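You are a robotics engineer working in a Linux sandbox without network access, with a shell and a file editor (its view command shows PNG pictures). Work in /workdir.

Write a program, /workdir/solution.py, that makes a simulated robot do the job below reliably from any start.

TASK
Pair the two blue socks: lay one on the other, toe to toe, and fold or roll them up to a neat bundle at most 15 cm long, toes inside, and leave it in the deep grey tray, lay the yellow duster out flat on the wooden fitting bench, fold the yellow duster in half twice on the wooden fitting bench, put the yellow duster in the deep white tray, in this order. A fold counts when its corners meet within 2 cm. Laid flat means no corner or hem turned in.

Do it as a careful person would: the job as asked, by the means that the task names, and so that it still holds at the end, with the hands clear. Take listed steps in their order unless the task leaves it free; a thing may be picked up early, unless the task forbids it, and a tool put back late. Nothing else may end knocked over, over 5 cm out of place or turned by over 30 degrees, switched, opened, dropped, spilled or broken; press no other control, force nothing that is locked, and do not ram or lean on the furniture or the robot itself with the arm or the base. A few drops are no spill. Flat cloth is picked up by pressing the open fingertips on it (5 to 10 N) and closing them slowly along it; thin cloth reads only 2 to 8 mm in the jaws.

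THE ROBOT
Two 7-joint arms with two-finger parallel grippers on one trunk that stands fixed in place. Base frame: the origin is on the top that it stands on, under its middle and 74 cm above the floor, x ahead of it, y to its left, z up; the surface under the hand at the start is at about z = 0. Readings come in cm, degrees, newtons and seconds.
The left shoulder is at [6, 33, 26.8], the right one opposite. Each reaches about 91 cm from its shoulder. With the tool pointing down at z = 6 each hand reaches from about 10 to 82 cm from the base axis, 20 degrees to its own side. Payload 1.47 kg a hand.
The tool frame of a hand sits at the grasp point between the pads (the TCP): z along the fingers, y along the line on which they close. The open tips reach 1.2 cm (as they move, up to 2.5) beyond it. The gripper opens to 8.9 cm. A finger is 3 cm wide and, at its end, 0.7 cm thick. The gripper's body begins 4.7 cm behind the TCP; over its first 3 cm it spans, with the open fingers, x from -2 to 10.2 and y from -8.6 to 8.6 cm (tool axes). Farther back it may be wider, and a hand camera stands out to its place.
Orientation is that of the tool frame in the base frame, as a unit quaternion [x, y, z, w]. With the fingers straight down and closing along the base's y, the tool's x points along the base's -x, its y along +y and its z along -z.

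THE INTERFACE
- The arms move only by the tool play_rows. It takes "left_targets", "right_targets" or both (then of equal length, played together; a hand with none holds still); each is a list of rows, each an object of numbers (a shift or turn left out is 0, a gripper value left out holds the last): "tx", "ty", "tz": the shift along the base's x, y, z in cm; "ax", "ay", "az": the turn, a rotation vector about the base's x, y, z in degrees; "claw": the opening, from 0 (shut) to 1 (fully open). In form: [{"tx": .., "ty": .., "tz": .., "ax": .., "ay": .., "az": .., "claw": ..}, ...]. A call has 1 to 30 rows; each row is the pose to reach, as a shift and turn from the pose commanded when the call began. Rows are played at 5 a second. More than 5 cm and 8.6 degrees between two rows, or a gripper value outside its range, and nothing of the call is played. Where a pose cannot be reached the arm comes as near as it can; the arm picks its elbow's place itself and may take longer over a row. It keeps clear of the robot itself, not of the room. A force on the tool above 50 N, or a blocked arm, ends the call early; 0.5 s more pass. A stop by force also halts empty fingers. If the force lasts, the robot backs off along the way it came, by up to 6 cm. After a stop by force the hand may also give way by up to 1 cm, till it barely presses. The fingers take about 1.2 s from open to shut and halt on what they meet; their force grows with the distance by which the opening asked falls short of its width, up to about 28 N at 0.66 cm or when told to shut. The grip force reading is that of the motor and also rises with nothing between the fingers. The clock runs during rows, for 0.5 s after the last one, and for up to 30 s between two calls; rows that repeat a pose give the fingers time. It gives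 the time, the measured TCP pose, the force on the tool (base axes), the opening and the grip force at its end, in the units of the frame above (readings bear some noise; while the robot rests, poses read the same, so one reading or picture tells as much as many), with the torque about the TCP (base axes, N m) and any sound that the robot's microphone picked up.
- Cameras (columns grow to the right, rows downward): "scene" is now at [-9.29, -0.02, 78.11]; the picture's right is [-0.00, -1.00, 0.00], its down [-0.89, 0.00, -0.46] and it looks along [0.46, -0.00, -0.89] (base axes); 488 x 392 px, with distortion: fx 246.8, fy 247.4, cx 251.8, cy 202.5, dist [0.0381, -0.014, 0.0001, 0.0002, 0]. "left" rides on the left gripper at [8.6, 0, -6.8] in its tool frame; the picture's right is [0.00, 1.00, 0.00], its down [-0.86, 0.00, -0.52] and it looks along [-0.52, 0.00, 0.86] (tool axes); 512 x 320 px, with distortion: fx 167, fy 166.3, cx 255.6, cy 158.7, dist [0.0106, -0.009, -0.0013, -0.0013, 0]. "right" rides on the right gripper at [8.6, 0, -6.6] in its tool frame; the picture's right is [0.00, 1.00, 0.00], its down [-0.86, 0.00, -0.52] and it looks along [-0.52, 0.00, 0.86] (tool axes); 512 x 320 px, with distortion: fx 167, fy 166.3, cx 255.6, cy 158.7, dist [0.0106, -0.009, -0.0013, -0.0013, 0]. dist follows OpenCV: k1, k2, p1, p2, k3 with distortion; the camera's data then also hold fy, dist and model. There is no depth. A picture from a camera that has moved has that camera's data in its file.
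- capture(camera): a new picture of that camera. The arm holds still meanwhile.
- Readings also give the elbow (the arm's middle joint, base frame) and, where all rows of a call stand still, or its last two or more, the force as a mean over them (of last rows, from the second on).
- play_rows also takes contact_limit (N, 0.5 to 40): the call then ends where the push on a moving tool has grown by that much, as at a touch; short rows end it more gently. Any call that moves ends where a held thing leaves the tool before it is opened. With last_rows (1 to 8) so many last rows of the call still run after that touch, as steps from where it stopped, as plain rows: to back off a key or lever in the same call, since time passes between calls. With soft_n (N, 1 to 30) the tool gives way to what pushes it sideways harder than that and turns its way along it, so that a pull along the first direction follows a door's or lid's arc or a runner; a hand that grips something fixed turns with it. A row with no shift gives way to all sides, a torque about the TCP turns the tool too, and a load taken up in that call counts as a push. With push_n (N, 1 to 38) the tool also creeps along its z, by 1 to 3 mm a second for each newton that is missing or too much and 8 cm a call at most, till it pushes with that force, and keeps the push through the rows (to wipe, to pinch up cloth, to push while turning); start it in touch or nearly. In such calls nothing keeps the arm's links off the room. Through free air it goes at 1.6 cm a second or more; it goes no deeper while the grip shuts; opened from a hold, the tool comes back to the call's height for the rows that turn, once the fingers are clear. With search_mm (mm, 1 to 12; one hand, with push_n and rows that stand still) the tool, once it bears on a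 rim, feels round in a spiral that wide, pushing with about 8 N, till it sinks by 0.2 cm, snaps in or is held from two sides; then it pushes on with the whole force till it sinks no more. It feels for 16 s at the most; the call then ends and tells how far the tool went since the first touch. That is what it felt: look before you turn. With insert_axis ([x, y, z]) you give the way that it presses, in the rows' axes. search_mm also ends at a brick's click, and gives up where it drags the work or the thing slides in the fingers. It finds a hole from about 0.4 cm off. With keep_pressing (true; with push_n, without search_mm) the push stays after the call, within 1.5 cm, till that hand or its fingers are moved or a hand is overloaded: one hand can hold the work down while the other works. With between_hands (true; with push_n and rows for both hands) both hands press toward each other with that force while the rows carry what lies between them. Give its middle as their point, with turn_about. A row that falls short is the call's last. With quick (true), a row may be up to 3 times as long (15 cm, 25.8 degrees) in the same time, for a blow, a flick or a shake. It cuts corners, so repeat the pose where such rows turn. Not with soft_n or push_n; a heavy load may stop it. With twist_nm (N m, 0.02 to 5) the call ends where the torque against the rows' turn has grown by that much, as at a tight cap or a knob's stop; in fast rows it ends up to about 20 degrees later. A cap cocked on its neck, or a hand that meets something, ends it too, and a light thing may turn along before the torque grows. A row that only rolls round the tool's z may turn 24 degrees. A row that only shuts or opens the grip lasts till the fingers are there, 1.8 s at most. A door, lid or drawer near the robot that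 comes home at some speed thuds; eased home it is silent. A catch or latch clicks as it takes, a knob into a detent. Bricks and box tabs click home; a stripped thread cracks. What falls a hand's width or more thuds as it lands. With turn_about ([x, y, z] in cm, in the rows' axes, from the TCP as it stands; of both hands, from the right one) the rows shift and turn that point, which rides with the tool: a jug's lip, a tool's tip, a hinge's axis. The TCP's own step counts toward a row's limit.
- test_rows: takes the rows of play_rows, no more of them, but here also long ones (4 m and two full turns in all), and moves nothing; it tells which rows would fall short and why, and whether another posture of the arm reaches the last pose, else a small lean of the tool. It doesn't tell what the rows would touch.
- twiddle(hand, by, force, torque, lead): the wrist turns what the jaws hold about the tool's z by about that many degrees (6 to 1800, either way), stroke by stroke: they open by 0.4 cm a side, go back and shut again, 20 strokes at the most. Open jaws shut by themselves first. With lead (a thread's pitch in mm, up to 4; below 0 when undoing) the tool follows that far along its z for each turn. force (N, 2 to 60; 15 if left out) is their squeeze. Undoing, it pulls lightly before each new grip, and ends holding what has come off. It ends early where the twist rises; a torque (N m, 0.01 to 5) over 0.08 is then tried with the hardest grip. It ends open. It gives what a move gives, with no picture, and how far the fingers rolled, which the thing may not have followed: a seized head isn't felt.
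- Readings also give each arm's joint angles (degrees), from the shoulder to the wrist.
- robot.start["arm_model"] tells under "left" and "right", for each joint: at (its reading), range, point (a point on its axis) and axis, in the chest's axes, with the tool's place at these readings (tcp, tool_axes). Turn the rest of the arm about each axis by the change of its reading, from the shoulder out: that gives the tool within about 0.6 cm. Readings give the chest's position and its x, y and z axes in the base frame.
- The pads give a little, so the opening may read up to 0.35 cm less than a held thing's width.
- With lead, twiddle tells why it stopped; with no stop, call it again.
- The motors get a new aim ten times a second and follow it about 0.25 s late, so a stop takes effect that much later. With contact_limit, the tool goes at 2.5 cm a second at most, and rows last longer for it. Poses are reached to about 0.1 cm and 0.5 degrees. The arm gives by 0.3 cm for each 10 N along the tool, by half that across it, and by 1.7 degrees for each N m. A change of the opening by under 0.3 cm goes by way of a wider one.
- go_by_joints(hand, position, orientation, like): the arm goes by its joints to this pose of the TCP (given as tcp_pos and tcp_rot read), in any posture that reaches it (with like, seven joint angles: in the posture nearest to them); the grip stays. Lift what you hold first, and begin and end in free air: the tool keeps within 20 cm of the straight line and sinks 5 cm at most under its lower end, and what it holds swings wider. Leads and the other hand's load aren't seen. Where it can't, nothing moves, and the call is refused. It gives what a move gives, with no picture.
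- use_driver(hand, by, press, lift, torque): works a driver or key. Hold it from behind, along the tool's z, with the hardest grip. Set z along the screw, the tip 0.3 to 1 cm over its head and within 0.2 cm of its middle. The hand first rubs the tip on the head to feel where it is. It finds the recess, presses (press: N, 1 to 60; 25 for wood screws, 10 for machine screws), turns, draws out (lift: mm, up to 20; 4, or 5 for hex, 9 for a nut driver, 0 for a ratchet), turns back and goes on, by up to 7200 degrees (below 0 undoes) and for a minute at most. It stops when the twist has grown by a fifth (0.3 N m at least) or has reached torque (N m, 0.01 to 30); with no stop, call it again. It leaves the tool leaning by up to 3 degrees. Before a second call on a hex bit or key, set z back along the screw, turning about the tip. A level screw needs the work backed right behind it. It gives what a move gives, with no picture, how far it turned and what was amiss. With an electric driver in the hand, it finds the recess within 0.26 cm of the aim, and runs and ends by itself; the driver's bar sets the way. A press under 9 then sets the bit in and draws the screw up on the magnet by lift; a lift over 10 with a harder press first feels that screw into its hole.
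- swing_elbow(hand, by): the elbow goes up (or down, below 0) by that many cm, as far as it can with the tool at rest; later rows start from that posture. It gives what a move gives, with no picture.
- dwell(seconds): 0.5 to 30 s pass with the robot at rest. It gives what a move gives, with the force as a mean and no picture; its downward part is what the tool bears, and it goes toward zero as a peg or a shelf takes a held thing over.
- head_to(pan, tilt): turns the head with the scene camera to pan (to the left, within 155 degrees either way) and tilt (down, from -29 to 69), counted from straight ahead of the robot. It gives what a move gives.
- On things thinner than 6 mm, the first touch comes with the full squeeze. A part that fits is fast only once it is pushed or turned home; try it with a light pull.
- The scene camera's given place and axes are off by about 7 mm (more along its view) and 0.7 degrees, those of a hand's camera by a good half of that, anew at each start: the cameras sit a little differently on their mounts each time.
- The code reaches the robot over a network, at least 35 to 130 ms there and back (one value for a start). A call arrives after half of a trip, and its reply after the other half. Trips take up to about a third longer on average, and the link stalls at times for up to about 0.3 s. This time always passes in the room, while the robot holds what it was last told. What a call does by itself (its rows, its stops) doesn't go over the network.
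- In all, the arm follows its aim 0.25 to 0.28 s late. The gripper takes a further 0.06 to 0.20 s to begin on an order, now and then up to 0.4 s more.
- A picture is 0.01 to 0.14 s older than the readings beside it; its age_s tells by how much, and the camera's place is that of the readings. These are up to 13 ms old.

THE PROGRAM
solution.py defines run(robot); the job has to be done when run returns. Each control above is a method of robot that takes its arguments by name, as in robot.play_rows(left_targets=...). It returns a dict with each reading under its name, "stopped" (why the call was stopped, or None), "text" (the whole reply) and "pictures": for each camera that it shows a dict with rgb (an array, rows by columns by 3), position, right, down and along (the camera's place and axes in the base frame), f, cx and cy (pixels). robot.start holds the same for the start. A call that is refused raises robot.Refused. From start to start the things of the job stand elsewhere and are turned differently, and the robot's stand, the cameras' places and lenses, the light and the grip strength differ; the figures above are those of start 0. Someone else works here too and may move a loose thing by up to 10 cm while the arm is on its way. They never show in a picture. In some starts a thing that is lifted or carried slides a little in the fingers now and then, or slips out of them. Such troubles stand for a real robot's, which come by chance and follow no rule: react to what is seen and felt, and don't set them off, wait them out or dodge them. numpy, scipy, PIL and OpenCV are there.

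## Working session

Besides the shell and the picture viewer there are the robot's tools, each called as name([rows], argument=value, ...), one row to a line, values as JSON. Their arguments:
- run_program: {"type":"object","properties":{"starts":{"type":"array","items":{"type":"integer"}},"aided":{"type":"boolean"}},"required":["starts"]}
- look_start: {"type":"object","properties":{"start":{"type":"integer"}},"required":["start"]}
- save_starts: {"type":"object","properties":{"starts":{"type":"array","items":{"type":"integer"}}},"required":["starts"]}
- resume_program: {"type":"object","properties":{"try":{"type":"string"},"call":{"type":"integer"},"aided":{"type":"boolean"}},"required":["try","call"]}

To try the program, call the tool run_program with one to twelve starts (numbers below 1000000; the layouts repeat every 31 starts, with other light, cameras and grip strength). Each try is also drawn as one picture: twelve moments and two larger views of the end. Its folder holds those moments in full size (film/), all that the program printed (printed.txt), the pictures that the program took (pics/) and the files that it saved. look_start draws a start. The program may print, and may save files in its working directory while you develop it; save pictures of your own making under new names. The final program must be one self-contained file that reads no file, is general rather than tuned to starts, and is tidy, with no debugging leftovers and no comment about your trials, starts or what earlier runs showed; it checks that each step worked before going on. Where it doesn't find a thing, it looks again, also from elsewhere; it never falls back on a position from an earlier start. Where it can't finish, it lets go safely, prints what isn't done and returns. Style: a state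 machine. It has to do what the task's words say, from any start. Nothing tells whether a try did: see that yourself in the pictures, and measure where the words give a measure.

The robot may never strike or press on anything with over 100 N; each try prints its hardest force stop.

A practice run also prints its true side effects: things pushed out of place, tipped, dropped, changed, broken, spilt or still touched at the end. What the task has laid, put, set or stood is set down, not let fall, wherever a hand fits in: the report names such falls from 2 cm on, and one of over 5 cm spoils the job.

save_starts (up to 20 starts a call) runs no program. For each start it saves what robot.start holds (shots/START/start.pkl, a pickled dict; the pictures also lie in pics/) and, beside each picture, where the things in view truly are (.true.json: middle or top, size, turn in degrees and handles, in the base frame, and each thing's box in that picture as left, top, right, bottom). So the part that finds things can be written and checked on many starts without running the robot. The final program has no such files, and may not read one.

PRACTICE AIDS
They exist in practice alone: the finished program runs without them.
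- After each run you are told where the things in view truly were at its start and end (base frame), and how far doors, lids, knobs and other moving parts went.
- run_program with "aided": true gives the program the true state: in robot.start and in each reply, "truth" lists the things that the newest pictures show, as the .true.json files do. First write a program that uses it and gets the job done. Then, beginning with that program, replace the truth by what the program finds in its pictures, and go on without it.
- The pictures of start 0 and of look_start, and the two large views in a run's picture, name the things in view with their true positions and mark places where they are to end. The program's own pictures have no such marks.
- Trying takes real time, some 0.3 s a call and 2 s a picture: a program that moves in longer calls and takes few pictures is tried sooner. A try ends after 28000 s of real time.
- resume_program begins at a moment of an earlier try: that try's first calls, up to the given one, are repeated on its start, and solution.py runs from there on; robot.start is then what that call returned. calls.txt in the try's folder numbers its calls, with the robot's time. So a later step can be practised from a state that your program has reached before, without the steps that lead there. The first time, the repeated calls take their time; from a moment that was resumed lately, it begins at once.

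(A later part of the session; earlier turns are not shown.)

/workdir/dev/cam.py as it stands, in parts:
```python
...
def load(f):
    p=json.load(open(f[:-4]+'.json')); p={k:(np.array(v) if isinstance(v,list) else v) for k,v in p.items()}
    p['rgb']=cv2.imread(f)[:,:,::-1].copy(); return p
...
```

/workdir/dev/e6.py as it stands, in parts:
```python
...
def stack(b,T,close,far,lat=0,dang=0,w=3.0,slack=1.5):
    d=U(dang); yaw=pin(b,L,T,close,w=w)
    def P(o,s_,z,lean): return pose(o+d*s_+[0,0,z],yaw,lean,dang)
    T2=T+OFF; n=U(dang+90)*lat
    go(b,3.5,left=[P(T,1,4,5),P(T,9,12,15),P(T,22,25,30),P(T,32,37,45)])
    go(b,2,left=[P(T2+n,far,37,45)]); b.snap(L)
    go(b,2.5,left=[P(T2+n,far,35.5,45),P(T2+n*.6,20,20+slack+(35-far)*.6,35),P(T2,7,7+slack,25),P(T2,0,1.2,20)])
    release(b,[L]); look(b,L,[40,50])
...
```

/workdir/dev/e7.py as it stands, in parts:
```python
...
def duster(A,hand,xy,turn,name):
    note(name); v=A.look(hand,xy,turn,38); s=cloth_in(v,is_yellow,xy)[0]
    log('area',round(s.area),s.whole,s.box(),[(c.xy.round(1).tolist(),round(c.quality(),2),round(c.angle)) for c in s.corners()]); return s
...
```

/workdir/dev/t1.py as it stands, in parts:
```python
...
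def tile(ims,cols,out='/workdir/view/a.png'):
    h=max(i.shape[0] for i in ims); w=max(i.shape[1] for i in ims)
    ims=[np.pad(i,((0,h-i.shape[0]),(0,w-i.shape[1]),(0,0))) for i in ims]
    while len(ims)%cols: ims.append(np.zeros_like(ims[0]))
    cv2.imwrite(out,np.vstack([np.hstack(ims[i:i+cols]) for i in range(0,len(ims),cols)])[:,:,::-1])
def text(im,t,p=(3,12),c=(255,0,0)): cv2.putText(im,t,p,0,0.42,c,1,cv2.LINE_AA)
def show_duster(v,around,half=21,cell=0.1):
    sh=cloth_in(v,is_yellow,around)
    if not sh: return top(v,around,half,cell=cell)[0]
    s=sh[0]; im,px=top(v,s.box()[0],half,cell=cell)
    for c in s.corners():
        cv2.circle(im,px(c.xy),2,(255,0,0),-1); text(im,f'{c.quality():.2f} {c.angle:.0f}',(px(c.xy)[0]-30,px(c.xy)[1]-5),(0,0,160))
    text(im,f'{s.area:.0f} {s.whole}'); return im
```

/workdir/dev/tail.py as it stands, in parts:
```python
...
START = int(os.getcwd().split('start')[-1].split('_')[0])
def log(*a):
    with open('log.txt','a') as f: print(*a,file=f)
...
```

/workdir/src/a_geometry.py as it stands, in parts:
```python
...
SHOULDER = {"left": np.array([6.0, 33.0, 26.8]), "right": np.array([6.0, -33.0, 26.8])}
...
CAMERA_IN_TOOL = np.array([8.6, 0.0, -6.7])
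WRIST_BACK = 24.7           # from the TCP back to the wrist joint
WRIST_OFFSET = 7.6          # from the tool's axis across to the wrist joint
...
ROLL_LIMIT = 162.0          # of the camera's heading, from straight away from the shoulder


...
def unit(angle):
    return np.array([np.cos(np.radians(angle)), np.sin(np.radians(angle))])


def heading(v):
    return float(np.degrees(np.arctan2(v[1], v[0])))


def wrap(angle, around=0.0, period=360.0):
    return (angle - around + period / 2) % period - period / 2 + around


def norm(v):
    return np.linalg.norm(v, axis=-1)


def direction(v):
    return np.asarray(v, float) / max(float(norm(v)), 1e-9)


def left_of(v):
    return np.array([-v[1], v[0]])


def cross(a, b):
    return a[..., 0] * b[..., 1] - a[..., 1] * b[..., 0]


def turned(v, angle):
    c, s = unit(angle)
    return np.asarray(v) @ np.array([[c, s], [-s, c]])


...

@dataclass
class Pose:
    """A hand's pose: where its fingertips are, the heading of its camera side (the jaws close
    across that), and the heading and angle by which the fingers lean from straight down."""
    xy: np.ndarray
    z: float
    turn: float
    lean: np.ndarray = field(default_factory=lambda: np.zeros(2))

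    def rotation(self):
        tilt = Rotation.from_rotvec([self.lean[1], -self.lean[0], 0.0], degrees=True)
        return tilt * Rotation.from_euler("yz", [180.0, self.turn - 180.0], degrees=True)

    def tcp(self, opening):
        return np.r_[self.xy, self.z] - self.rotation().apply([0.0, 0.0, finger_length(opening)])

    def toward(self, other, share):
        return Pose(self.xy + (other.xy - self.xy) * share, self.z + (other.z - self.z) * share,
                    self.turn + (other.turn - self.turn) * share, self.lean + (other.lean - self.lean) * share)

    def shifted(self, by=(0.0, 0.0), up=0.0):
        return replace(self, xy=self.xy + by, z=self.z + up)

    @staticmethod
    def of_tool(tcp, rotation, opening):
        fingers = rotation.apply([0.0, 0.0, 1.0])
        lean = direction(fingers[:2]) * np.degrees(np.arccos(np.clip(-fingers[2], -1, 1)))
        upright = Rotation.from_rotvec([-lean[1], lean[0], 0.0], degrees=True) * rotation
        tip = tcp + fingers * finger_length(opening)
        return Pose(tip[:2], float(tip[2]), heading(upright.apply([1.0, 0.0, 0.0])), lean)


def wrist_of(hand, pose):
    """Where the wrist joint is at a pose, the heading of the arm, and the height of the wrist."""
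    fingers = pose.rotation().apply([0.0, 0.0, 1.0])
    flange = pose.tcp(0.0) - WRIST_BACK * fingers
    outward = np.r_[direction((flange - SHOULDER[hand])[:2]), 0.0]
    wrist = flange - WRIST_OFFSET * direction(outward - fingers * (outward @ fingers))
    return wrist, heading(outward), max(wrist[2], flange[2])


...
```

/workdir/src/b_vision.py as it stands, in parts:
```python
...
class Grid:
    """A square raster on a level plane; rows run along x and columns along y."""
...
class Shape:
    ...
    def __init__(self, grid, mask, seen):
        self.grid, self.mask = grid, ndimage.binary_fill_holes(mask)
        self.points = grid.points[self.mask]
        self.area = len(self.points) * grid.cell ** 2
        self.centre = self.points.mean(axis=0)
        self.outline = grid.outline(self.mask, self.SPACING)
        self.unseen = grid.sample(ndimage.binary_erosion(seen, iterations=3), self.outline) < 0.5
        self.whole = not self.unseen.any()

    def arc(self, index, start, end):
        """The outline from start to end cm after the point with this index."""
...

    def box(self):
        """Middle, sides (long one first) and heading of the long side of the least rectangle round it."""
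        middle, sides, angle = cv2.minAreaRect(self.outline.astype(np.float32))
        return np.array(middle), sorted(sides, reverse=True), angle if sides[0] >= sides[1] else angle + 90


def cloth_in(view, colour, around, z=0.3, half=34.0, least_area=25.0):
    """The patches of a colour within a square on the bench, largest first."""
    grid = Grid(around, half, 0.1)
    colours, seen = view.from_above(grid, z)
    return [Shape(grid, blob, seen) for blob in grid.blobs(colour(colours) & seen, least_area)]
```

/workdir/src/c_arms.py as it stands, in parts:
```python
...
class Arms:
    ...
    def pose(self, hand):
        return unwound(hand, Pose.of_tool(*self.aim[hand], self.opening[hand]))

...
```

run_program(starts=[64,250], aided=true)

```text
start 64: the program ran to its end; ended at 7 s after 6 calls; force stops 0; side effects: none; picture: runs/014_start64/film.png
truly, at the start (base frame, cm): deep grey tray top [1.9, 79.2, 0.4], turned -87.0 degrees; blue sock middle [34.9, 83.7, 0.3], its own corners (two of the hem, then the upper outer ends) [[16.9, 88.0, 0.6], [34.3, 75.2, 0.2], [54.4, 85.1, 0.3], [50.6, 91.7, 0.6]], the middle of its top edge [32.2, 84.8, 0.2], 100% lying open; blue sock middle [35.0, 72.0, 0.3], its own corners (two of the hem, then the upper outer ends) [[16.9, 76.3, 0.6], [34.3, 63.5, 0.2], [54.4, 73.4, 0.3], [50.6, 80.0, 0.6]], the middle of its top edge [32.2, 73.1, 0.2], 100% lying open; yellow duster middle [51.2, 57.5, 1.9], its own corners [[60.4, 63.7, 1.5], [59.6, 53.0, 0.3], [40.4, 51.5, 0.5], [55.3, 67.5, 1.5]], 30% lying open; wooden fitting bench top [29.5, 24.5, 0.0], turned -90.0 degrees; deep white tray middle [6.8, 52.7, 2.3], turned 172.0 degrees
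truly, at the end (base frame, cm): deep grey tray top [1.9, 79.2, 0.4], turned -87.0 degrees; blue sock middle [34.9, 83.7, 0.3], its own corners (two of the hem, then the upper outer ends) [[16.9, 88.0, 0.6], [34.3, 75.2, 0.2], [54.4, 85.1, 0.3], [50.6, 91.7, 0.6]], the middle of its top edge [32.2, 84.8, 0.2], 100% lying open; blue sock middle [35.0, 72.0, 0.3], its own corners (two of the hem, then the upper outer ends) [[16.9, 76.3, 0.6], [34.3, 63.5, 0.2], [54.4, 73.4, 0.3], [50.6, 80.0, 0.6]], the middle of its top edge [32.2, 73.1, 0.2], 100% lying open; yellow duster middle [51.2, 57.5, 1.9], its own corners [[60.4, 63.7, 1.5], [59.6, 53.0, 0.3], [40.4, 51.5, 0.5], [55.3, 67.5, 1.5]], 30% lying open; wooden fitting bench top [29.5, 24.5, 0.0], turned -90.0 degrees; deep white tray middle [6.8, 52.7, 2.3], turned 172.0 degrees

start 250: the program ran to its end; ended at 3 s after 1 calls; force stops 0; side effects: none; picture: runs/014_start250/film.png
truly, at the start (base frame, cm): deep grey tray top [1.9, 79.2, 0.4], turned -87.0 degrees; blue sock middle [34.9, 83.7, 0.3], its own corners (two of the hem, then the upper outer ends) [[16.9, 88.0, 0.6], [34.3, 75.2, 0.2], [54.4, 85.1, 0.3], [50.6, 91.7, 0.6]], the middle of its top edge [32.2, 84.8, 0.2], 100% lying open; blue sock middle [35.0, 72.0, 0.3], its own corners (two of the hem, then the upper outer ends) [[16.9, 76.3, 0.6], [34.3, 63.5, 0.2], [54.4, 73.4, 0.3], [50.6, 80.0, 0.6]], the middle of its top edge [32.2, 73.1, 0.2], 100% lying open; yellow duster middle [51.2, 57.5, 1.9], its own corners [[60.4, 63.7, 1.5], [59.6, 53.0, 0.3], [40.4, 51.5, 0.5], [55.3, 67.5, 1.5]], 30% lying open; wooden fitting bench top [29.5, 24.5, 0.0], turned -90.0 degrees; deep white tray middle [6.8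, 52.7, 2.3], turned 172.0 degrees
truly, at the end (base frame, cm): deep grey tray top [1.9, 79.2, 0.4], turned -87.0 degrees; blue sock middle [34.9, 83.7, 0.3], its own corners (two of the hem, then the upper outer ends) [[16.9, 88.0, 0.6], [34.3, 75.2, 0.2], [54.4, 85.1, 0.3], [50.6, 91.7, 0.6]], the middle of its top edge [32.2, 84.8, 0.2], 100% lying open; blue sock middle [35.0, 72.0, 0.3], its own corners (two of the hem, then the upper outer ends) [[16.9, 76.3, 0.6], [34.3, 63.5, 0.2], [54.4, 73.4, 0.3], [50.6, 80.0, 0.6]], the middle of its top edge [32.2, 73.1, 0.2], 100% lying open; yellow duster middle [51.2, 57.5, 1.9], its own corners [[60.4, 63.7, 1.5], [59.6, 53.0, 0.3], [40.4, 51.5, 0.5], [55.3, 67.5, 1.5]], 30% lying open; wooden fitting bench top [29.5, 24.5, 0.0], turned -90.0 degrees; deep white tray middle [6.8, 52.7, 2.3], turned 172.0 degrees
```

```bash
cd /workdir; cat runs/013_start64/log.txt <(grep -v Pose runs/013_start250/log.txt) | sed -E 's/ F\[[^]]*\] w[0-9.]+ g[0-9.]+//; s/stopped in row//; s/; the c[a-z ]*  r/ r/; s/np.float64//g; s/([0-9]\.[0-9])[0-9]+/\1/g' | cut -c1-250
```

```text
cat: runs/013_start64/log.txt: No such file or directory
grep: runs/013_start250/log.txt: No such file or directory
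```

```bash
cd /workdir; cat > dev/lg.sh <<'E'
#!/bin/bash
# lg.sh START [run]: compact log of the newest run of that start
d=$(ls -d /workdir/runs/${2:-*}_start$1 | tail -1)
sed -E 's/stopped in row//; s/; the c[a-z ]*  r/ r/; s/np.float64//g; s/array//g; s/([0-9]\.[0-9][0-9])[0-9]+/\1/g; s/play_rows/P/; s/the force on the tool changed by as much as was asked[^[]* ([lr]) \[/touch \1 [/' $d/log.txt | cut -c1-${W:-220}
E
chmod +x dev/lg.sh; dev/lg.sh 64 | grep -v Pose; dev/lg.sh 250 | grep -v Pose
```

```text
start 64 Tue Dec 22 06:40:43 2026
[45.7, 5.9, 4.6, 92.4, -0.5, 81.7, -129.7] [11.5, -27.11, 55.41]
[1] P 2 r1 t1.0   r [38.26,4.96,33.06] F[-0.6,-0.9,0.9] w8.88 g0.1 E[11,-28,56] J[46,4,4,96,0,81,-123]
[2] P 2 r1 t1.9   r [37.41,2.94,32.13] F[-0.1,0.2,-0.3] w8.88 g0.2 E[9,-29,56] J[45,0,4,102,0,78,-110]
[3] P 2 r1 t2.9   r [36.45,0.87,31.22] F[0.8,0.6,0.3] w8.88 g0.0 E[8,-31,56] J[44,-5,4,108,0,76,-96]
[4] P 2 r1 t3.8   r [35.59,-1.07,30.45] F[0.7,0.4,0.0] w8.88 g0.1 E[6,-32,57] J[43,-9,4,114,1,75,-83]
[5] P 2 r1 t4.8   r [34.54,-3.09,29.55] F[0.2,-0.7,-0.7] w8.88 g0.0 E[5,-33,56] J[41,-13,5,119,1,73,-70]
[6] P 2 r2 t6.8  2 (right hand): the arm was blocked (upper arm on something outside) r [34.27,-2.51,28.97] F[0.3,0.2,0.4] w8.88 g0.1 E[5,-33,57] J[41,-12,6,119,1,73,-66]
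 2 (right hand): the arm was blocked (upper arm on something outside); the commanded pose is now the measured one
end Tue Dec 22 06:40:51 2026
start 250 Tue Dec 22 06:40:43 2026
[43.3, 2.3, 4.6, 97.7, -0.2, 80.0, -132.1] [10.44, -28.5, 55.9]
[1] P 12 r3 t2.8  12 (right hand): the arm was blocked (upper arm on something outside); the   r [34.96,-4.51,29.11] F[-0.7,0.5,0.2] w8.89 g0.0 E[4,-34,57] J[38,-14,6,121,1,73,-74]
 12 (right hand): the arm was blocked (upper arm on something outside); the commanded pose is now the measured one
end Tue Dec 22 06:40:46 2026
```

```bash
cd /workdir; python - <<'E'
s=open('src/a_geometry.py').read()
s=s[:s.index('def wrist_of')].rstrip()+'\n'
s=s.replace('''WRIST_BACK = 24.7           # from the TCP back to the wrist joint
WRIST_OFFSET = 7.6          # from the tool's axis across to the wrist joint
WRIST_SPAN = (14.0, 63.2)   # usable distances of the wrist joint from the shoulder
WRIST_CEILING = 57.7        # keeps the wrist under a wall shelf
ROLL_LIMIT = 162.0          # of the camera's heading, from straight away from the shoulder
''','''UPPER_ARM, FOREARM = 29.8, 35.1
ELBOW_SET = 10.2            # angle from the upper arm's axis forward to the elbow
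HAND_LENGTH = 27.2          # from the shut fingertips back to the wrist
WRIST_OFFSET = 7.6          # from the tool's axis across to the wrist joint
WRIST_SPAN = (14.0, 63.4)   # usable distances of the wrist joint from the shoulder
WRIST_CEILING = 57.7        # keeps the wrist under a wall shelf
ROLL_LIMIT = 160.0          # of the camera's heading, from straight away from the shoulder
''')
s=s.replace('''    return np.array([np.cos(np.radians(angle)), np.sin(np.radians(angle))])''','''    return np.stack([np.cos(np.radians(angle)), np.sin(np.radians(angle))], -1)''')
s=s.replace('''    return float(np.degrees(np.arctan2(v[1], v[0])))''','''    return np.degrees(np.arctan2(v[..., 1], v[..., 0]))''')
s=s.replace('''    return np.asarray(v, float) / max(float(norm(v)), 1e-9)''','''    return v / np.maximum(norm(v), 1e-9)[..., None]''')
s=s.replace('''    return np.array([-v[1], v[0]])''','''    return np.stack([-v[..., 1], v[..., 0]], -1)''')
s=s.replace('''def cross(a, b):''','''def dot(a, b):
    return (a * b).sum(axis=-1)


def cross(a, b):''')
s+='''

@dataclass
class Box:
    """A rectangle on the bench."""
    centre: np.ndarray
    angle: float
    size: np.ndarray

    def local(self, xy):
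        return turned(xy - self.centre, -self.angle)

    def distance(self, xy):
        """How far points are outside it; below zero inside."""
        beyond = np.abs(self.local(xy)) - self.size / 2
        return norm(np.maximum(beyond, 0.0)) + np.minimum(beyond.max(axis=-1), 0.0)

    def corners(self):
        return self.centre + turned(np.array([[1, 1], [-1, 1], [-1, -1], [1, -1]]) * self.size / 2, self.angle)

    @staticmethod
    def around(points):
        """The least rectangle round points, with its long side first."""
        centre, size, angle = cv2.minAreaRect(np.asarray(points, np.float32))
        return Box(np.array(centre), angle + 90 * (size[0] < size[1]), np.array(sorted(size, reverse=True)))


class Room:
    """The bench, the walls that may stand along it and the trays on it."""

    def __init__(self, bench):
        self.bench = bench
        self.trays = {}
        normals = unit(bench.angle + np.arange(4) * 90.0)
        offsets = normals @ bench.centre + np.tile(bench.size / 2, 2)
        back = 1 if offsets[1] > offsets[3] else 3
        right_end = 0 if normals[0, 1] < normals[2, 1] else 2
        self.walls = normals[[back, right_end]], offsets[[back, right_end]]

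    def off_walls(self, xy):
        return (self.walls[1] - xy @ self.walls[0].T).min(axis=-1)

    def off_obstacles(self, xy, but=None):
        """How far points of the bench top are from the trays and the robot's own feet."""
        feet = [norm(xy - foot[:2]) - 7.5 for foot in (*SHOULDER.values(), np.zeros(2))]
        return np.min(feet + [tray.distance(xy) for name, tray in self.trays.items() if name != but], axis=0)

    def free(self, xy):
        """How far points are inside the clear part of the bench top."""
        return np.minimum(-self.bench.distance(xy), self.off_obstacles(xy))

    def margin(self, hand, pose, jaws=7.0):
        """The room, in cm, that an arm has left at a pose to its own limits and to the walls. The
        pose's fields may be arrays. The arm is taken to hold its elbow straight up."""
        tilt = np.radians(norm(pose.lean))[..., None]
        toward, camera = direction(pose.lean), unit(pose.turn)
        fingers, sink = toward * np.sin(tilt), np.cos(tilt)[..., 0]
        flange = pose.xy - HAND_LENGTH * fingers
        flange_z = pose.z + HAND_LENGTH * sink
        outward = direction(flange - SHOULDER[hand][:2])
        share = dot(outward, fingers)
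        scale = WRIST_OFFSET / np.sqrt(1 - share ** 2)
        wrist = flange - scale[..., None] * (outward - fingers * share[..., None])
        wrist_z = flange_z - scale * sink * share
        ahead, above = dot(wrist - SHOULDER[hand][:2], outward), wrist_z - SHOULDER[hand][2]
        span = np.hypot(ahead, above)
        bend = np.arccos(np.clip((UPPER_ARM ** 2 + span ** 2 - FOREARM ** 2) / (2 * UPPER_ARM * span), -1, 1))
        slope = (np.arctan2(ahead, above) - bend)[..., None]
        elbow = SHOULDER[hand][:2] + outward * UPPER_ARM * np.sin(slope)
        upper_arm = SHOULDER[hand][:2] + outward * 15.5 * np.sin(slope - np.radians(ELBOW_SET))
        body = pose.xy - 9.5 * fingers
        margins = [
            span - WRIST_SPAN[0], WRIST_SPAN[1] - span, WRIST_CEILING - np.maximum(wrist_z, flange_z),
            (ROLL_LIMIT - np.abs(wrap(pose.turn - heading(outward)))) / 3,
            norm(body + 8.6 * camera - SHOULDER[hand][:2]) - 13.0, norm(body - SHOULDER[hand][:2]) - 8.5 - jaws,
            self.off_walls(upper_arm) - 8.8, self.off_walls(elbow - 7.0 * left_of(outward)) - 6.5,
            self.off_walls(wrist) - 11.0, self.off_walls(flange) - 7.5, self.off_walls(body + 8.6 * camera) - 4.5,
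            *(self.off_walls(body + side * (jaws - 4.0) * left_of(camera)) - 5.0 for side in (-1, 1))]
        return np.min(np.broadcast_arrays(*margins), axis=0)

    def leaning(self, hand, pose, most=40.0, jaws=7.0):
        """The least extra lean, away from the shoulder or toward it, that brings poses within
        reach, and the margin that they have with it."""
        outward = direction(pose.xy - SHOULDER[hand][:2])
        best_lean, best = pose.lean + 0 * outward, self.margin(hand, pose, jaws)
        for extra in np.outer(np.arange(4.0, most + 1, 4.0), (1, -1)).ravel():
            if np.all(best >= 0):
                break
            lean = pose.lean + outward * extra
            margin = self.margin(hand, replace(pose, lean=lean), jaws)
            better = (best < 0) & (margin > best + 0.2) & (norm(lean) <= 55)
            best_lean, best = np.where(better[..., None], lean, best_lean), np.where(better, margin, best)
        return best_lean, best

    def within_reach(self, hand, pose):
        return replace(pose, lean=self.leaning(hand, pose)[0])


def unwound(hand, pose):
    """The same pose with its turn counted so that the wrist does not roll through its stop."""
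    flange = pose.xy - HAND_LENGTH * np.sin(np.radians(norm(pose.lean))) * direction(pose.lean)
    return replace(pose, turn=wrap(pose.turn, heading(flange - SHOULDER[hand][:2])))
'''
open('src/a_geometry.py','w').write(s)
s=open('src/b_vision.py').read()
a=s.index('    def box(self):'); b=s.index('def cloth_in')
s=s[:a].rstrip()+'\n\n\n'+s[b:]
s=s.replace("        self.whole = not self.unseen.any()\n","        self.whole = not self.unseen.any()\n        self.box = Box.around(self.outline)\n")
open('src/b_vision.py','w').write(s)
E
sed -i 's/s.box()\[0\]/s.box.centre/' dev/t1.py
cat > dev/lays.py <<'E'
def layout(s):
    th={}
    for k in [s]+[x for x in map(int,__import__('os').listdir('/workdir/shots')) if x%31==s and x!=s]:
      for c in('scene','left','right'):
        for t in json.load(open(f'/workdir/shots/{k}/pics/000_{c}.true.json'))['things']:
            if 'bench' in t['name']: th['bench']=Box(np.array(t['top'][:2]),t['yaw'],np.array(t['size']))
            elif 'tray' in t['name']: th[t['name'].split()[1]]=Box(np.array(t.get('centre',t.get('top'))[:2]),t['yaw'],np.array([21.,20]) if 'white' in t['name'] else np.array([20.,19]))
            elif 'duster' in t['name']: th['duster']=t
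    R=Room(th['bench']); R.trays={k:th[k] for k in('white','grey') if k in th}; R.duster=th['duster']; return R
def draw(R,cell=0.4):
    im=np.full((330,420,3),255,np.uint8); px=lambda p:np.round(np.stack([(100-p[...,1])/cell,(110-p[...,0])/cell],-1)).astype(np.int32)
    cv2.fillPoly(im,[px(R.bench.corners())],(235,215,180))
    for t in R.trays.values(): cv2.fillPoly(im,[px(t.corners())],(130,130,130))
    for f in(*SHOULDER.values(),np.zeros(2)): cv2.circle(im,tuple(px(f[:2])),int(6.5/cell),(0,0,0),-1)
    cv2.circle(im,tuple(px(np.array(R.duster['centre'][:2]))),int(9/cell),(230,190,0),1)
    return im,px
E
python - <<'E'
exec(open('/workdir/dev/t1.py').read()); exec(open('/workdir/dev/lays.py').read())
import time
R=layout(2)
for xy,z in [((22.2,1.62),14.6),((32,-5.8),14.7),((37,-18.6),14.7),((50.4,-28.6),14.8),((34.1,-4),29.9),((38.6,5.9),30)]:
    print(R.margin('right',Pose(np.array(xy),z-1.3,heading(np.array(xy)-SHOULDER['right'][:2])+90,np.zeros(2))))
def plan(R,S=30,run=6):
    g=Grid(np.array([45,15.]),46,2.0); c=g.points.reshape(-1,1,2); ang=np.arange(0,360,7.5); d=unit(ang)[None]
    e=left_of(d)*np.sign(left_of(d)[...,1:]+1e-6)
    k=S/2; edge=np.array([(a,b) for a in np.linspace(-k-run,k,7) for b in np.linspace(-k,k,6)])
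    fr=np.min([R.free(c+d*a+e*b)-(3.0 if a>=-k else 0.5) for a,b in edge],axis=0)
    i,j=np.nonzero((fr>-1)&(e[...,1]>0.3)); c=c[i,0]; d=d[0,j]; e=e[0,j]; fr=fr[i,j]; k-=1.6
    ms=[fr]; cost=0; pin=[]
    for h,sg in(('left',1),('right',-1)):
        def m(along,z,close,most):
            o=[R.leaning(h,Pose(c+d*along+e*sg*k,z,heading(close)+t,0*c),most) for t in(90,-90)]
            return np.array([x[1] for x in o]),np.array([norm(x[0]) for x in o])
        top,lt=m(-k-run,30,-d-e*sg,36); end,le=m(k,1,-d-e*sg,24)
        ms.append(np.minimum(top,end).max(0)); cost=cost+lt.min(0)*0.03+le.min(0)*0.1
        pin.append([np.minimum(m(s*k,0,-d*s-e*sg,0)[0],m(-s*k,1,-d*s-e*sg,28)[0]).max(0) for s in(1,-1)])
    ms.append(np.array(pin).min(0).max(0)); M=np.min(ms,axis=0); sc=np.minimum(M,3)-cost*0.5
    b=sc.argmax(); return c[b],d[b],e[b],M[b],cost[b],(M>=0).sum()
ims=[]
for s in range(31):
    R=layout(s); t=time.time(); c,d,e,M,cost,n=plan(R); im,px=draw(R)
    cv2.polylines(im,[px(Box(c,heading(d),np.array([30.,30])).corners())],True,(200,0,0),2); cv2.arrowedLine(im,tuple(px(c-d*21)),tuple(px(c+d*15)),(200,0,0),1)
    text(im,f'{s} M{M:.1f} cost{cost:.1f} n{n} {time.time()-t:.1f}s'); ims.append(cv2.resize(im,None,fx=0.62,fy=0.62,interpolation=cv2.INTER_AREA) if 0 else im)
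tile(ims,7); im=cv2.imread('/workdir/view/a.png'); cv2.imwrite('/workdir/view/a.png',cv2.resize(im,None,fx=0.68,fy=0.68,interpolation=cv2.INTER_AREA))
E
```

```text
-2.0497977428926184
-2.7234192362229237
-5.396405768701719
-3.4261641974174353
-3.5315197313711195
1.8000000000000043
```

View /workdir/view/a.png

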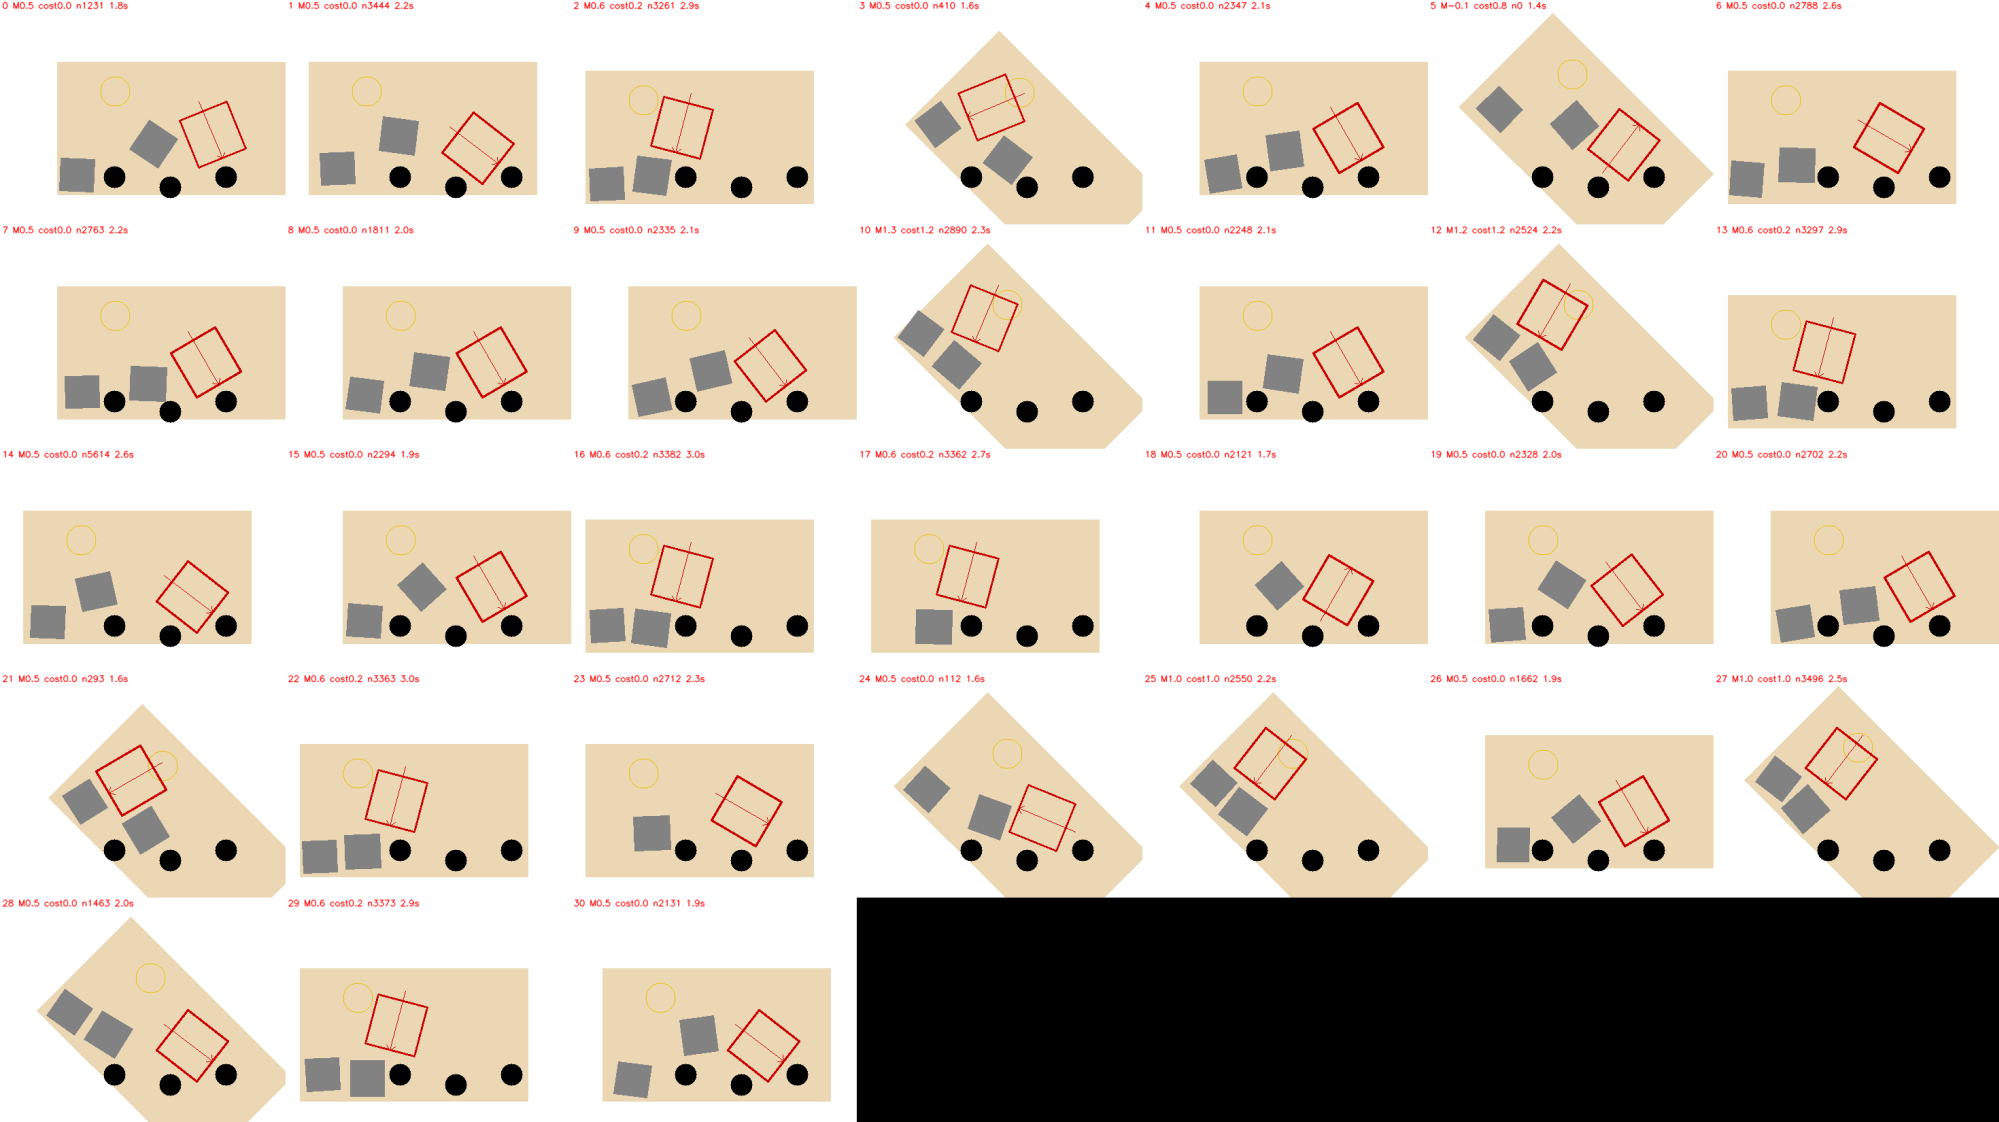

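```bash
cd /workdir; ls . src dev; cat src/a_geometry.py
```

```text
.:
__pycache__
dev
pics
runs
shots
solution.py
src
start0
view

dev:
base.py
build.sh
calib.pkl
calib_fit.py
cam.py
e1.py
e2.py
e3.py
e4.py
e5.py
e6.py
e7.py
e8.py
lay.py
lays.py
lg.sh
sheet.py
t1.py
tail.py

src:
a_geometry.py
b_vision.py
c_arms.py
"""Pairs the blue socks and puts them in the grey tray, then lays out the yellow duster, folds it
twice and puts it in the white tray.

Lengths are in cm and angles in degrees, in the robot's base frame; the bench top is at z = 0.
"""
from dataclasses import dataclass, field, replace

import cv2
import numpy as np
from scipy import ndimage
from scipy.optimize import least_squares
from scipy.spatial.transform import Rotation

HANDS = ("left", "right")
SHOULDER = {"left": np.array([6.0, 33.0, 26.8]), "right": np.array([6.0, -33.0, 26.8])}
OPEN = 8.89                 # widest opening of the jaws
CAMERA_IN_TOOL = np.array([8.6, 0.0, -6.7])
UPPER_ARM, FOREARM = 29.8, 35.1
ELBOW_SET = 10.2            # angle from the upper arm's axis forward to the elbow
HAND_LENGTH = 27.2          # from the shut fingertips back to the wrist
WRIST_OFFSET = 7.6          # from the tool's axis across to the wrist joint
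WRIST_SPAN = (14.0, 63.4)   # usable distances of the wrist joint from the shoulder
WRIST_CEILING = 57.7        # keeps the wrist under a wall shelf
ROLL_LIMIT = 160.0          # of the camera's heading, from straight away from the shoulder


class Setback(Exception):
    """A step went wrong in a way that a new look and another attempt may mend."""


# --------------------------------------------------------------------------------------------
# Plane geometry and poses
# --------------------------------------------------------------------------------------------

def unit(angle):
    return np.stack([np.cos(np.radians(angle)), np.sin(np.radians(angle))], -1)


def heading(v):
    return np.degrees(np.arctan2(v[..., 1], v[..., 0]))


def wrap(angle, around=0.0, period=360.0):
    return (angle - around + period / 2) % period - period / 2 + around


def norm(v):
    return np.linalg.norm(v, axis=-1)


def direction(v):
    return v / np.maximum(norm(v), 1e-9)[..., None]


def left_of(v):
    return np.stack([-v[..., 1], v[..., 0]], -1)


def dot(a, b):
    return (a * b).sum(axis=-1)


def cross(a, b):
    return a[..., 0] * b[..., 1] - a[..., 1] * b[..., 0]


def turned(v, angle):
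    c, s = unit(angle)
    return np.asarray(v) @ np.array([[c, s], [-s, c]])


def fit_line(points):
    """Middle and direction of the best line through points, pointing from the first to the last."""
    middle = points.mean(axis=0)
    along = np.linalg.svd(points - middle, full_matrices=False)[2][0]
    return middle, along if along @ (points[-1] - points[0]) >= 0 else -along


def meet(a, b):
    """Where two lines, each given as (point, direction), cross."""
    slope = cross(a[1], b[1])
    return a[0] + a[1] * cross(b[0] - a[0], b[1]) / (slope if abs(slope) > 1e-6 else 1e-6)


def finger_length(opening):
    """How far the fingertips reach beyond the TCP: they swing forward as they close."""
    return 5.5 * np.sqrt(1 - (0.6448 - (OPEN - opening) / 11) ** 2) - 3.0


@dataclass
class Pose:
    """A hand's pose: where its fingertips are, the heading of its camera side (the jaws close
    across that), and the heading and angle by which the fingers lean from straight down."""
    xy: np.ndarray
    z: float
    turn: float
    lean: np.ndarray = field(default_factory=lambda: np.zeros(2))

    def rotation(self):
        tilt = Rotation.from_rotvec([self.lean[1], -self.lean[0], 0.0], degrees=True)
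        return tilt * Rotation.from_euler("yz", [180.0, self.turn - 180.0], degrees=True)

    def tcp(self, opening):
        return np.r_[self.xy, self.z] - self.rotation().apply([0.0, 0.0, finger_length(opening)])

    def toward(self, other, share):
        return Pose(self.xy + (other.xy - self.xy) * share, self.z + (other.z - self.z) * share,
                    self.turn + (other.turn - self.turn) * share, self.lean + (other.lean - self.lean) * share)

    def shifted(self, by=(0.0, 0.0), up=0.0):
        return replace(self, xy=self.xy + by, z=self.z + up)

    @staticmethod
    def of_tool(tcp, rotation, opening):
        fingers = rotation.apply([0.0, 0.0, 1.0])
        lean = direction(fingers[:2]) * np.degrees(np.arccos(np.clip(-fingers[2], -1, 1)))
        upright = Rotation.from_rotvec([-lean[1], lean[0], 0.0], degrees=True) * rotation
        tip = tcp + fingers * finger_length(opening)
        return Pose(tip[:2], float(tip[2]), heading(upright.apply([1.0, 0.0, 0.0])), lean)


@dataclass
class Box:
    """A rectangle on the bench."""
    centre: np.ndarray
    angle: float
    size: np.ndarray

    def local(self, xy):
        return turned(xy - self.centre, -self.angle)

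    def distance(self, xy):
        """How far points are outside it; below zero inside."""
        beyond = np.abs(self.local(xy)) - self.size / 2
        return norm(np.maximum(beyond, 0.0)) + np.minimum(beyond.max(axis=-1), 0.0)

    def corners(self):
        return self.centre + turned(np.array([[1, 1], [-1, 1], [-1, -1], [1, -1]]) * self.size / 2, self.angle)

    @staticmethod
    def around(points):
        """The least rectangle round points, with its long side first."""
        centre, size, angle = cv2.minAreaRect(np.asarray(points, np.float32))
        return Box(np.array(centre), angle + 90 * (size[0] < size[1]), np.array(sorted(size, reverse=True)))


class Room:
    """The bench, the walls that may stand along it and the trays on it."""

    def __init__(self, bench):
        self.bench = bench
        self.trays = {}
        normals = unit(bench.angle + np.arange(4) * 90.0)
        offsets = normals @ bench.centre + np.tile(bench.size / 2, 2)
        back = 1 if offsets[1] > offsets[3] else 3
        right_end = 0 if normals[0, 1] < normals[2, 1] else 2
        self.walls = normals[[back, right_end]], offsets[[back, right_end]]

    def off_walls(self, xy):
        return (self.walls[1] - xy @ self.walls[0].T).min(axis=-1)

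    def off_obstacles(self, xy, but=None):
        """How far points of the bench top are from the trays and the robot's own feet."""
        feet = [norm(xy - foot[:2]) - 7.5 for foot in (*SHOULDER.values(), np.zeros(2))]
        return np.min(feet + [tray.distance(xy) for name, tray in self.trays.items() if name != but], axis=0)

    def free(self, xy):
        """How far points are inside the clear part of the bench top."""
        return np.minimum(-self.bench.distance(xy), self.off_obstacles(xy))

    def margin(self, hand, pose, jaws=7.0):
        """The room, in cm, that an arm has left at a pose to its own limits and to the walls. The
        pose's fields may be arrays. The arm is taken to hold its elbow straight up."""
        tilt = np.radians(norm(pose.lean))[..., None]
        toward, camera = direction(pose.lean), unit(pose.turn)
        fingers, sink = toward * np.sin(tilt), np.cos(tilt)[..., 0]
        flange = pose.xy - HAND_LENGTH * fingers
        flange_z = pose.z + HAND_LENGTH * sink
        outward = direction(flange - SHOULDER[hand][:2])
        share = dot(outward, fingers)
        scale = WRIST_OFFSET / np.sqrt(1 - share ** 2)
        wrist = flange - scale[..., None] * (outward - fingers * share[..., None])
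        wrist_z = flange_z - scale * sink * share
        ahead, above = dot(wrist - SHOULDER[hand][:2], outward), wrist_z - SHOULDER[hand][2]
        span = np.hypot(ahead, above)
        bend = np.arccos(np.clip((UPPER_ARM ** 2 + span ** 2 - FOREARM ** 2) / (2 * UPPER_ARM * span), -1, 1))
        slope = (np.arctan2(ahead, above) - bend)[..., None]
        elbow = SHOULDER[hand][:2] + outward * UPPER_ARM * np.sin(slope)
        upper_arm = SHOULDER[hand][:2] + outward * 15.5 * np.sin(slope - np.radians(ELBOW_SET))
        body = pose.xy - 9.5 * fingers
        margins = [
            span - WRIST_SPAN[0], WRIST_SPAN[1] - span, WRIST_CEILING - np.maximum(wrist_z, flange_z),
            (ROLL_LIMIT - np.abs(wrap(pose.turn - heading(outward)))) / 3,
            norm(body + 8.6 * camera - SHOULDER[hand][:2]) - 13.0, norm(body - SHOULDER[hand][:2]) - 8.5 - jaws,
            self.off_walls(upper_arm) - 8.8, self.off_walls(elbow - 7.0 * left_of(outward)) - 6.5,
            self.off_walls(wrist) - 11.0, self.off_walls(flange) - 7.5, self.off_walls(body + 8.6 * camera) - 4.5,
            *(self.off_walls(body + side * (jaws - 4.0) * left_of(camera)) - 5.0 for side in (-1, 1))]
        return np.min(np.broadcast_arrays(*margins), axis=0)

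    def leaning(self, hand, pose, most=40.0, jaws=7.0):
        """The least extra lean, away from the shoulder or toward it, that brings poses within
        reach, and the margin that they have with it."""
        outward = direction(pose.xy - SHOULDER[hand][:2])
        best_lean, best = pose.lean + 0 * outward, self.margin(hand, pose, jaws)
        for extra in np.outer(np.arange(4.0, most + 1, 4.0), (1, -1)).ravel():
            if np.all(best >= 0):
                break
            lean = pose.lean + outward * extra
            margin = self.margin(hand, replace(pose, lean=lean), jaws)
            better = (best < 0) & (margin > best + 0.2) & (norm(lean) <= 55)
            best_lean, best = np.where(better[..., None], lean, best_lean), np.where(better, margin, best)
        return best_lean, best

    def within_reach(self, hand, pose):
        return replace(pose, lean=self.leaning(hand, pose)[0])


def unwound(hand, pose):
    """The same pose with its turn counted so that the wrist does not roll through its stop."""
    flange = pose.xy - HAND_LENGTH * np.sin(np.radians(norm(pose.lean))) * direction(pose.lean)
    return replace(pose, turn=wrap(pose.turn, heading(flange - SHOULDER[hand][:2])))
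```

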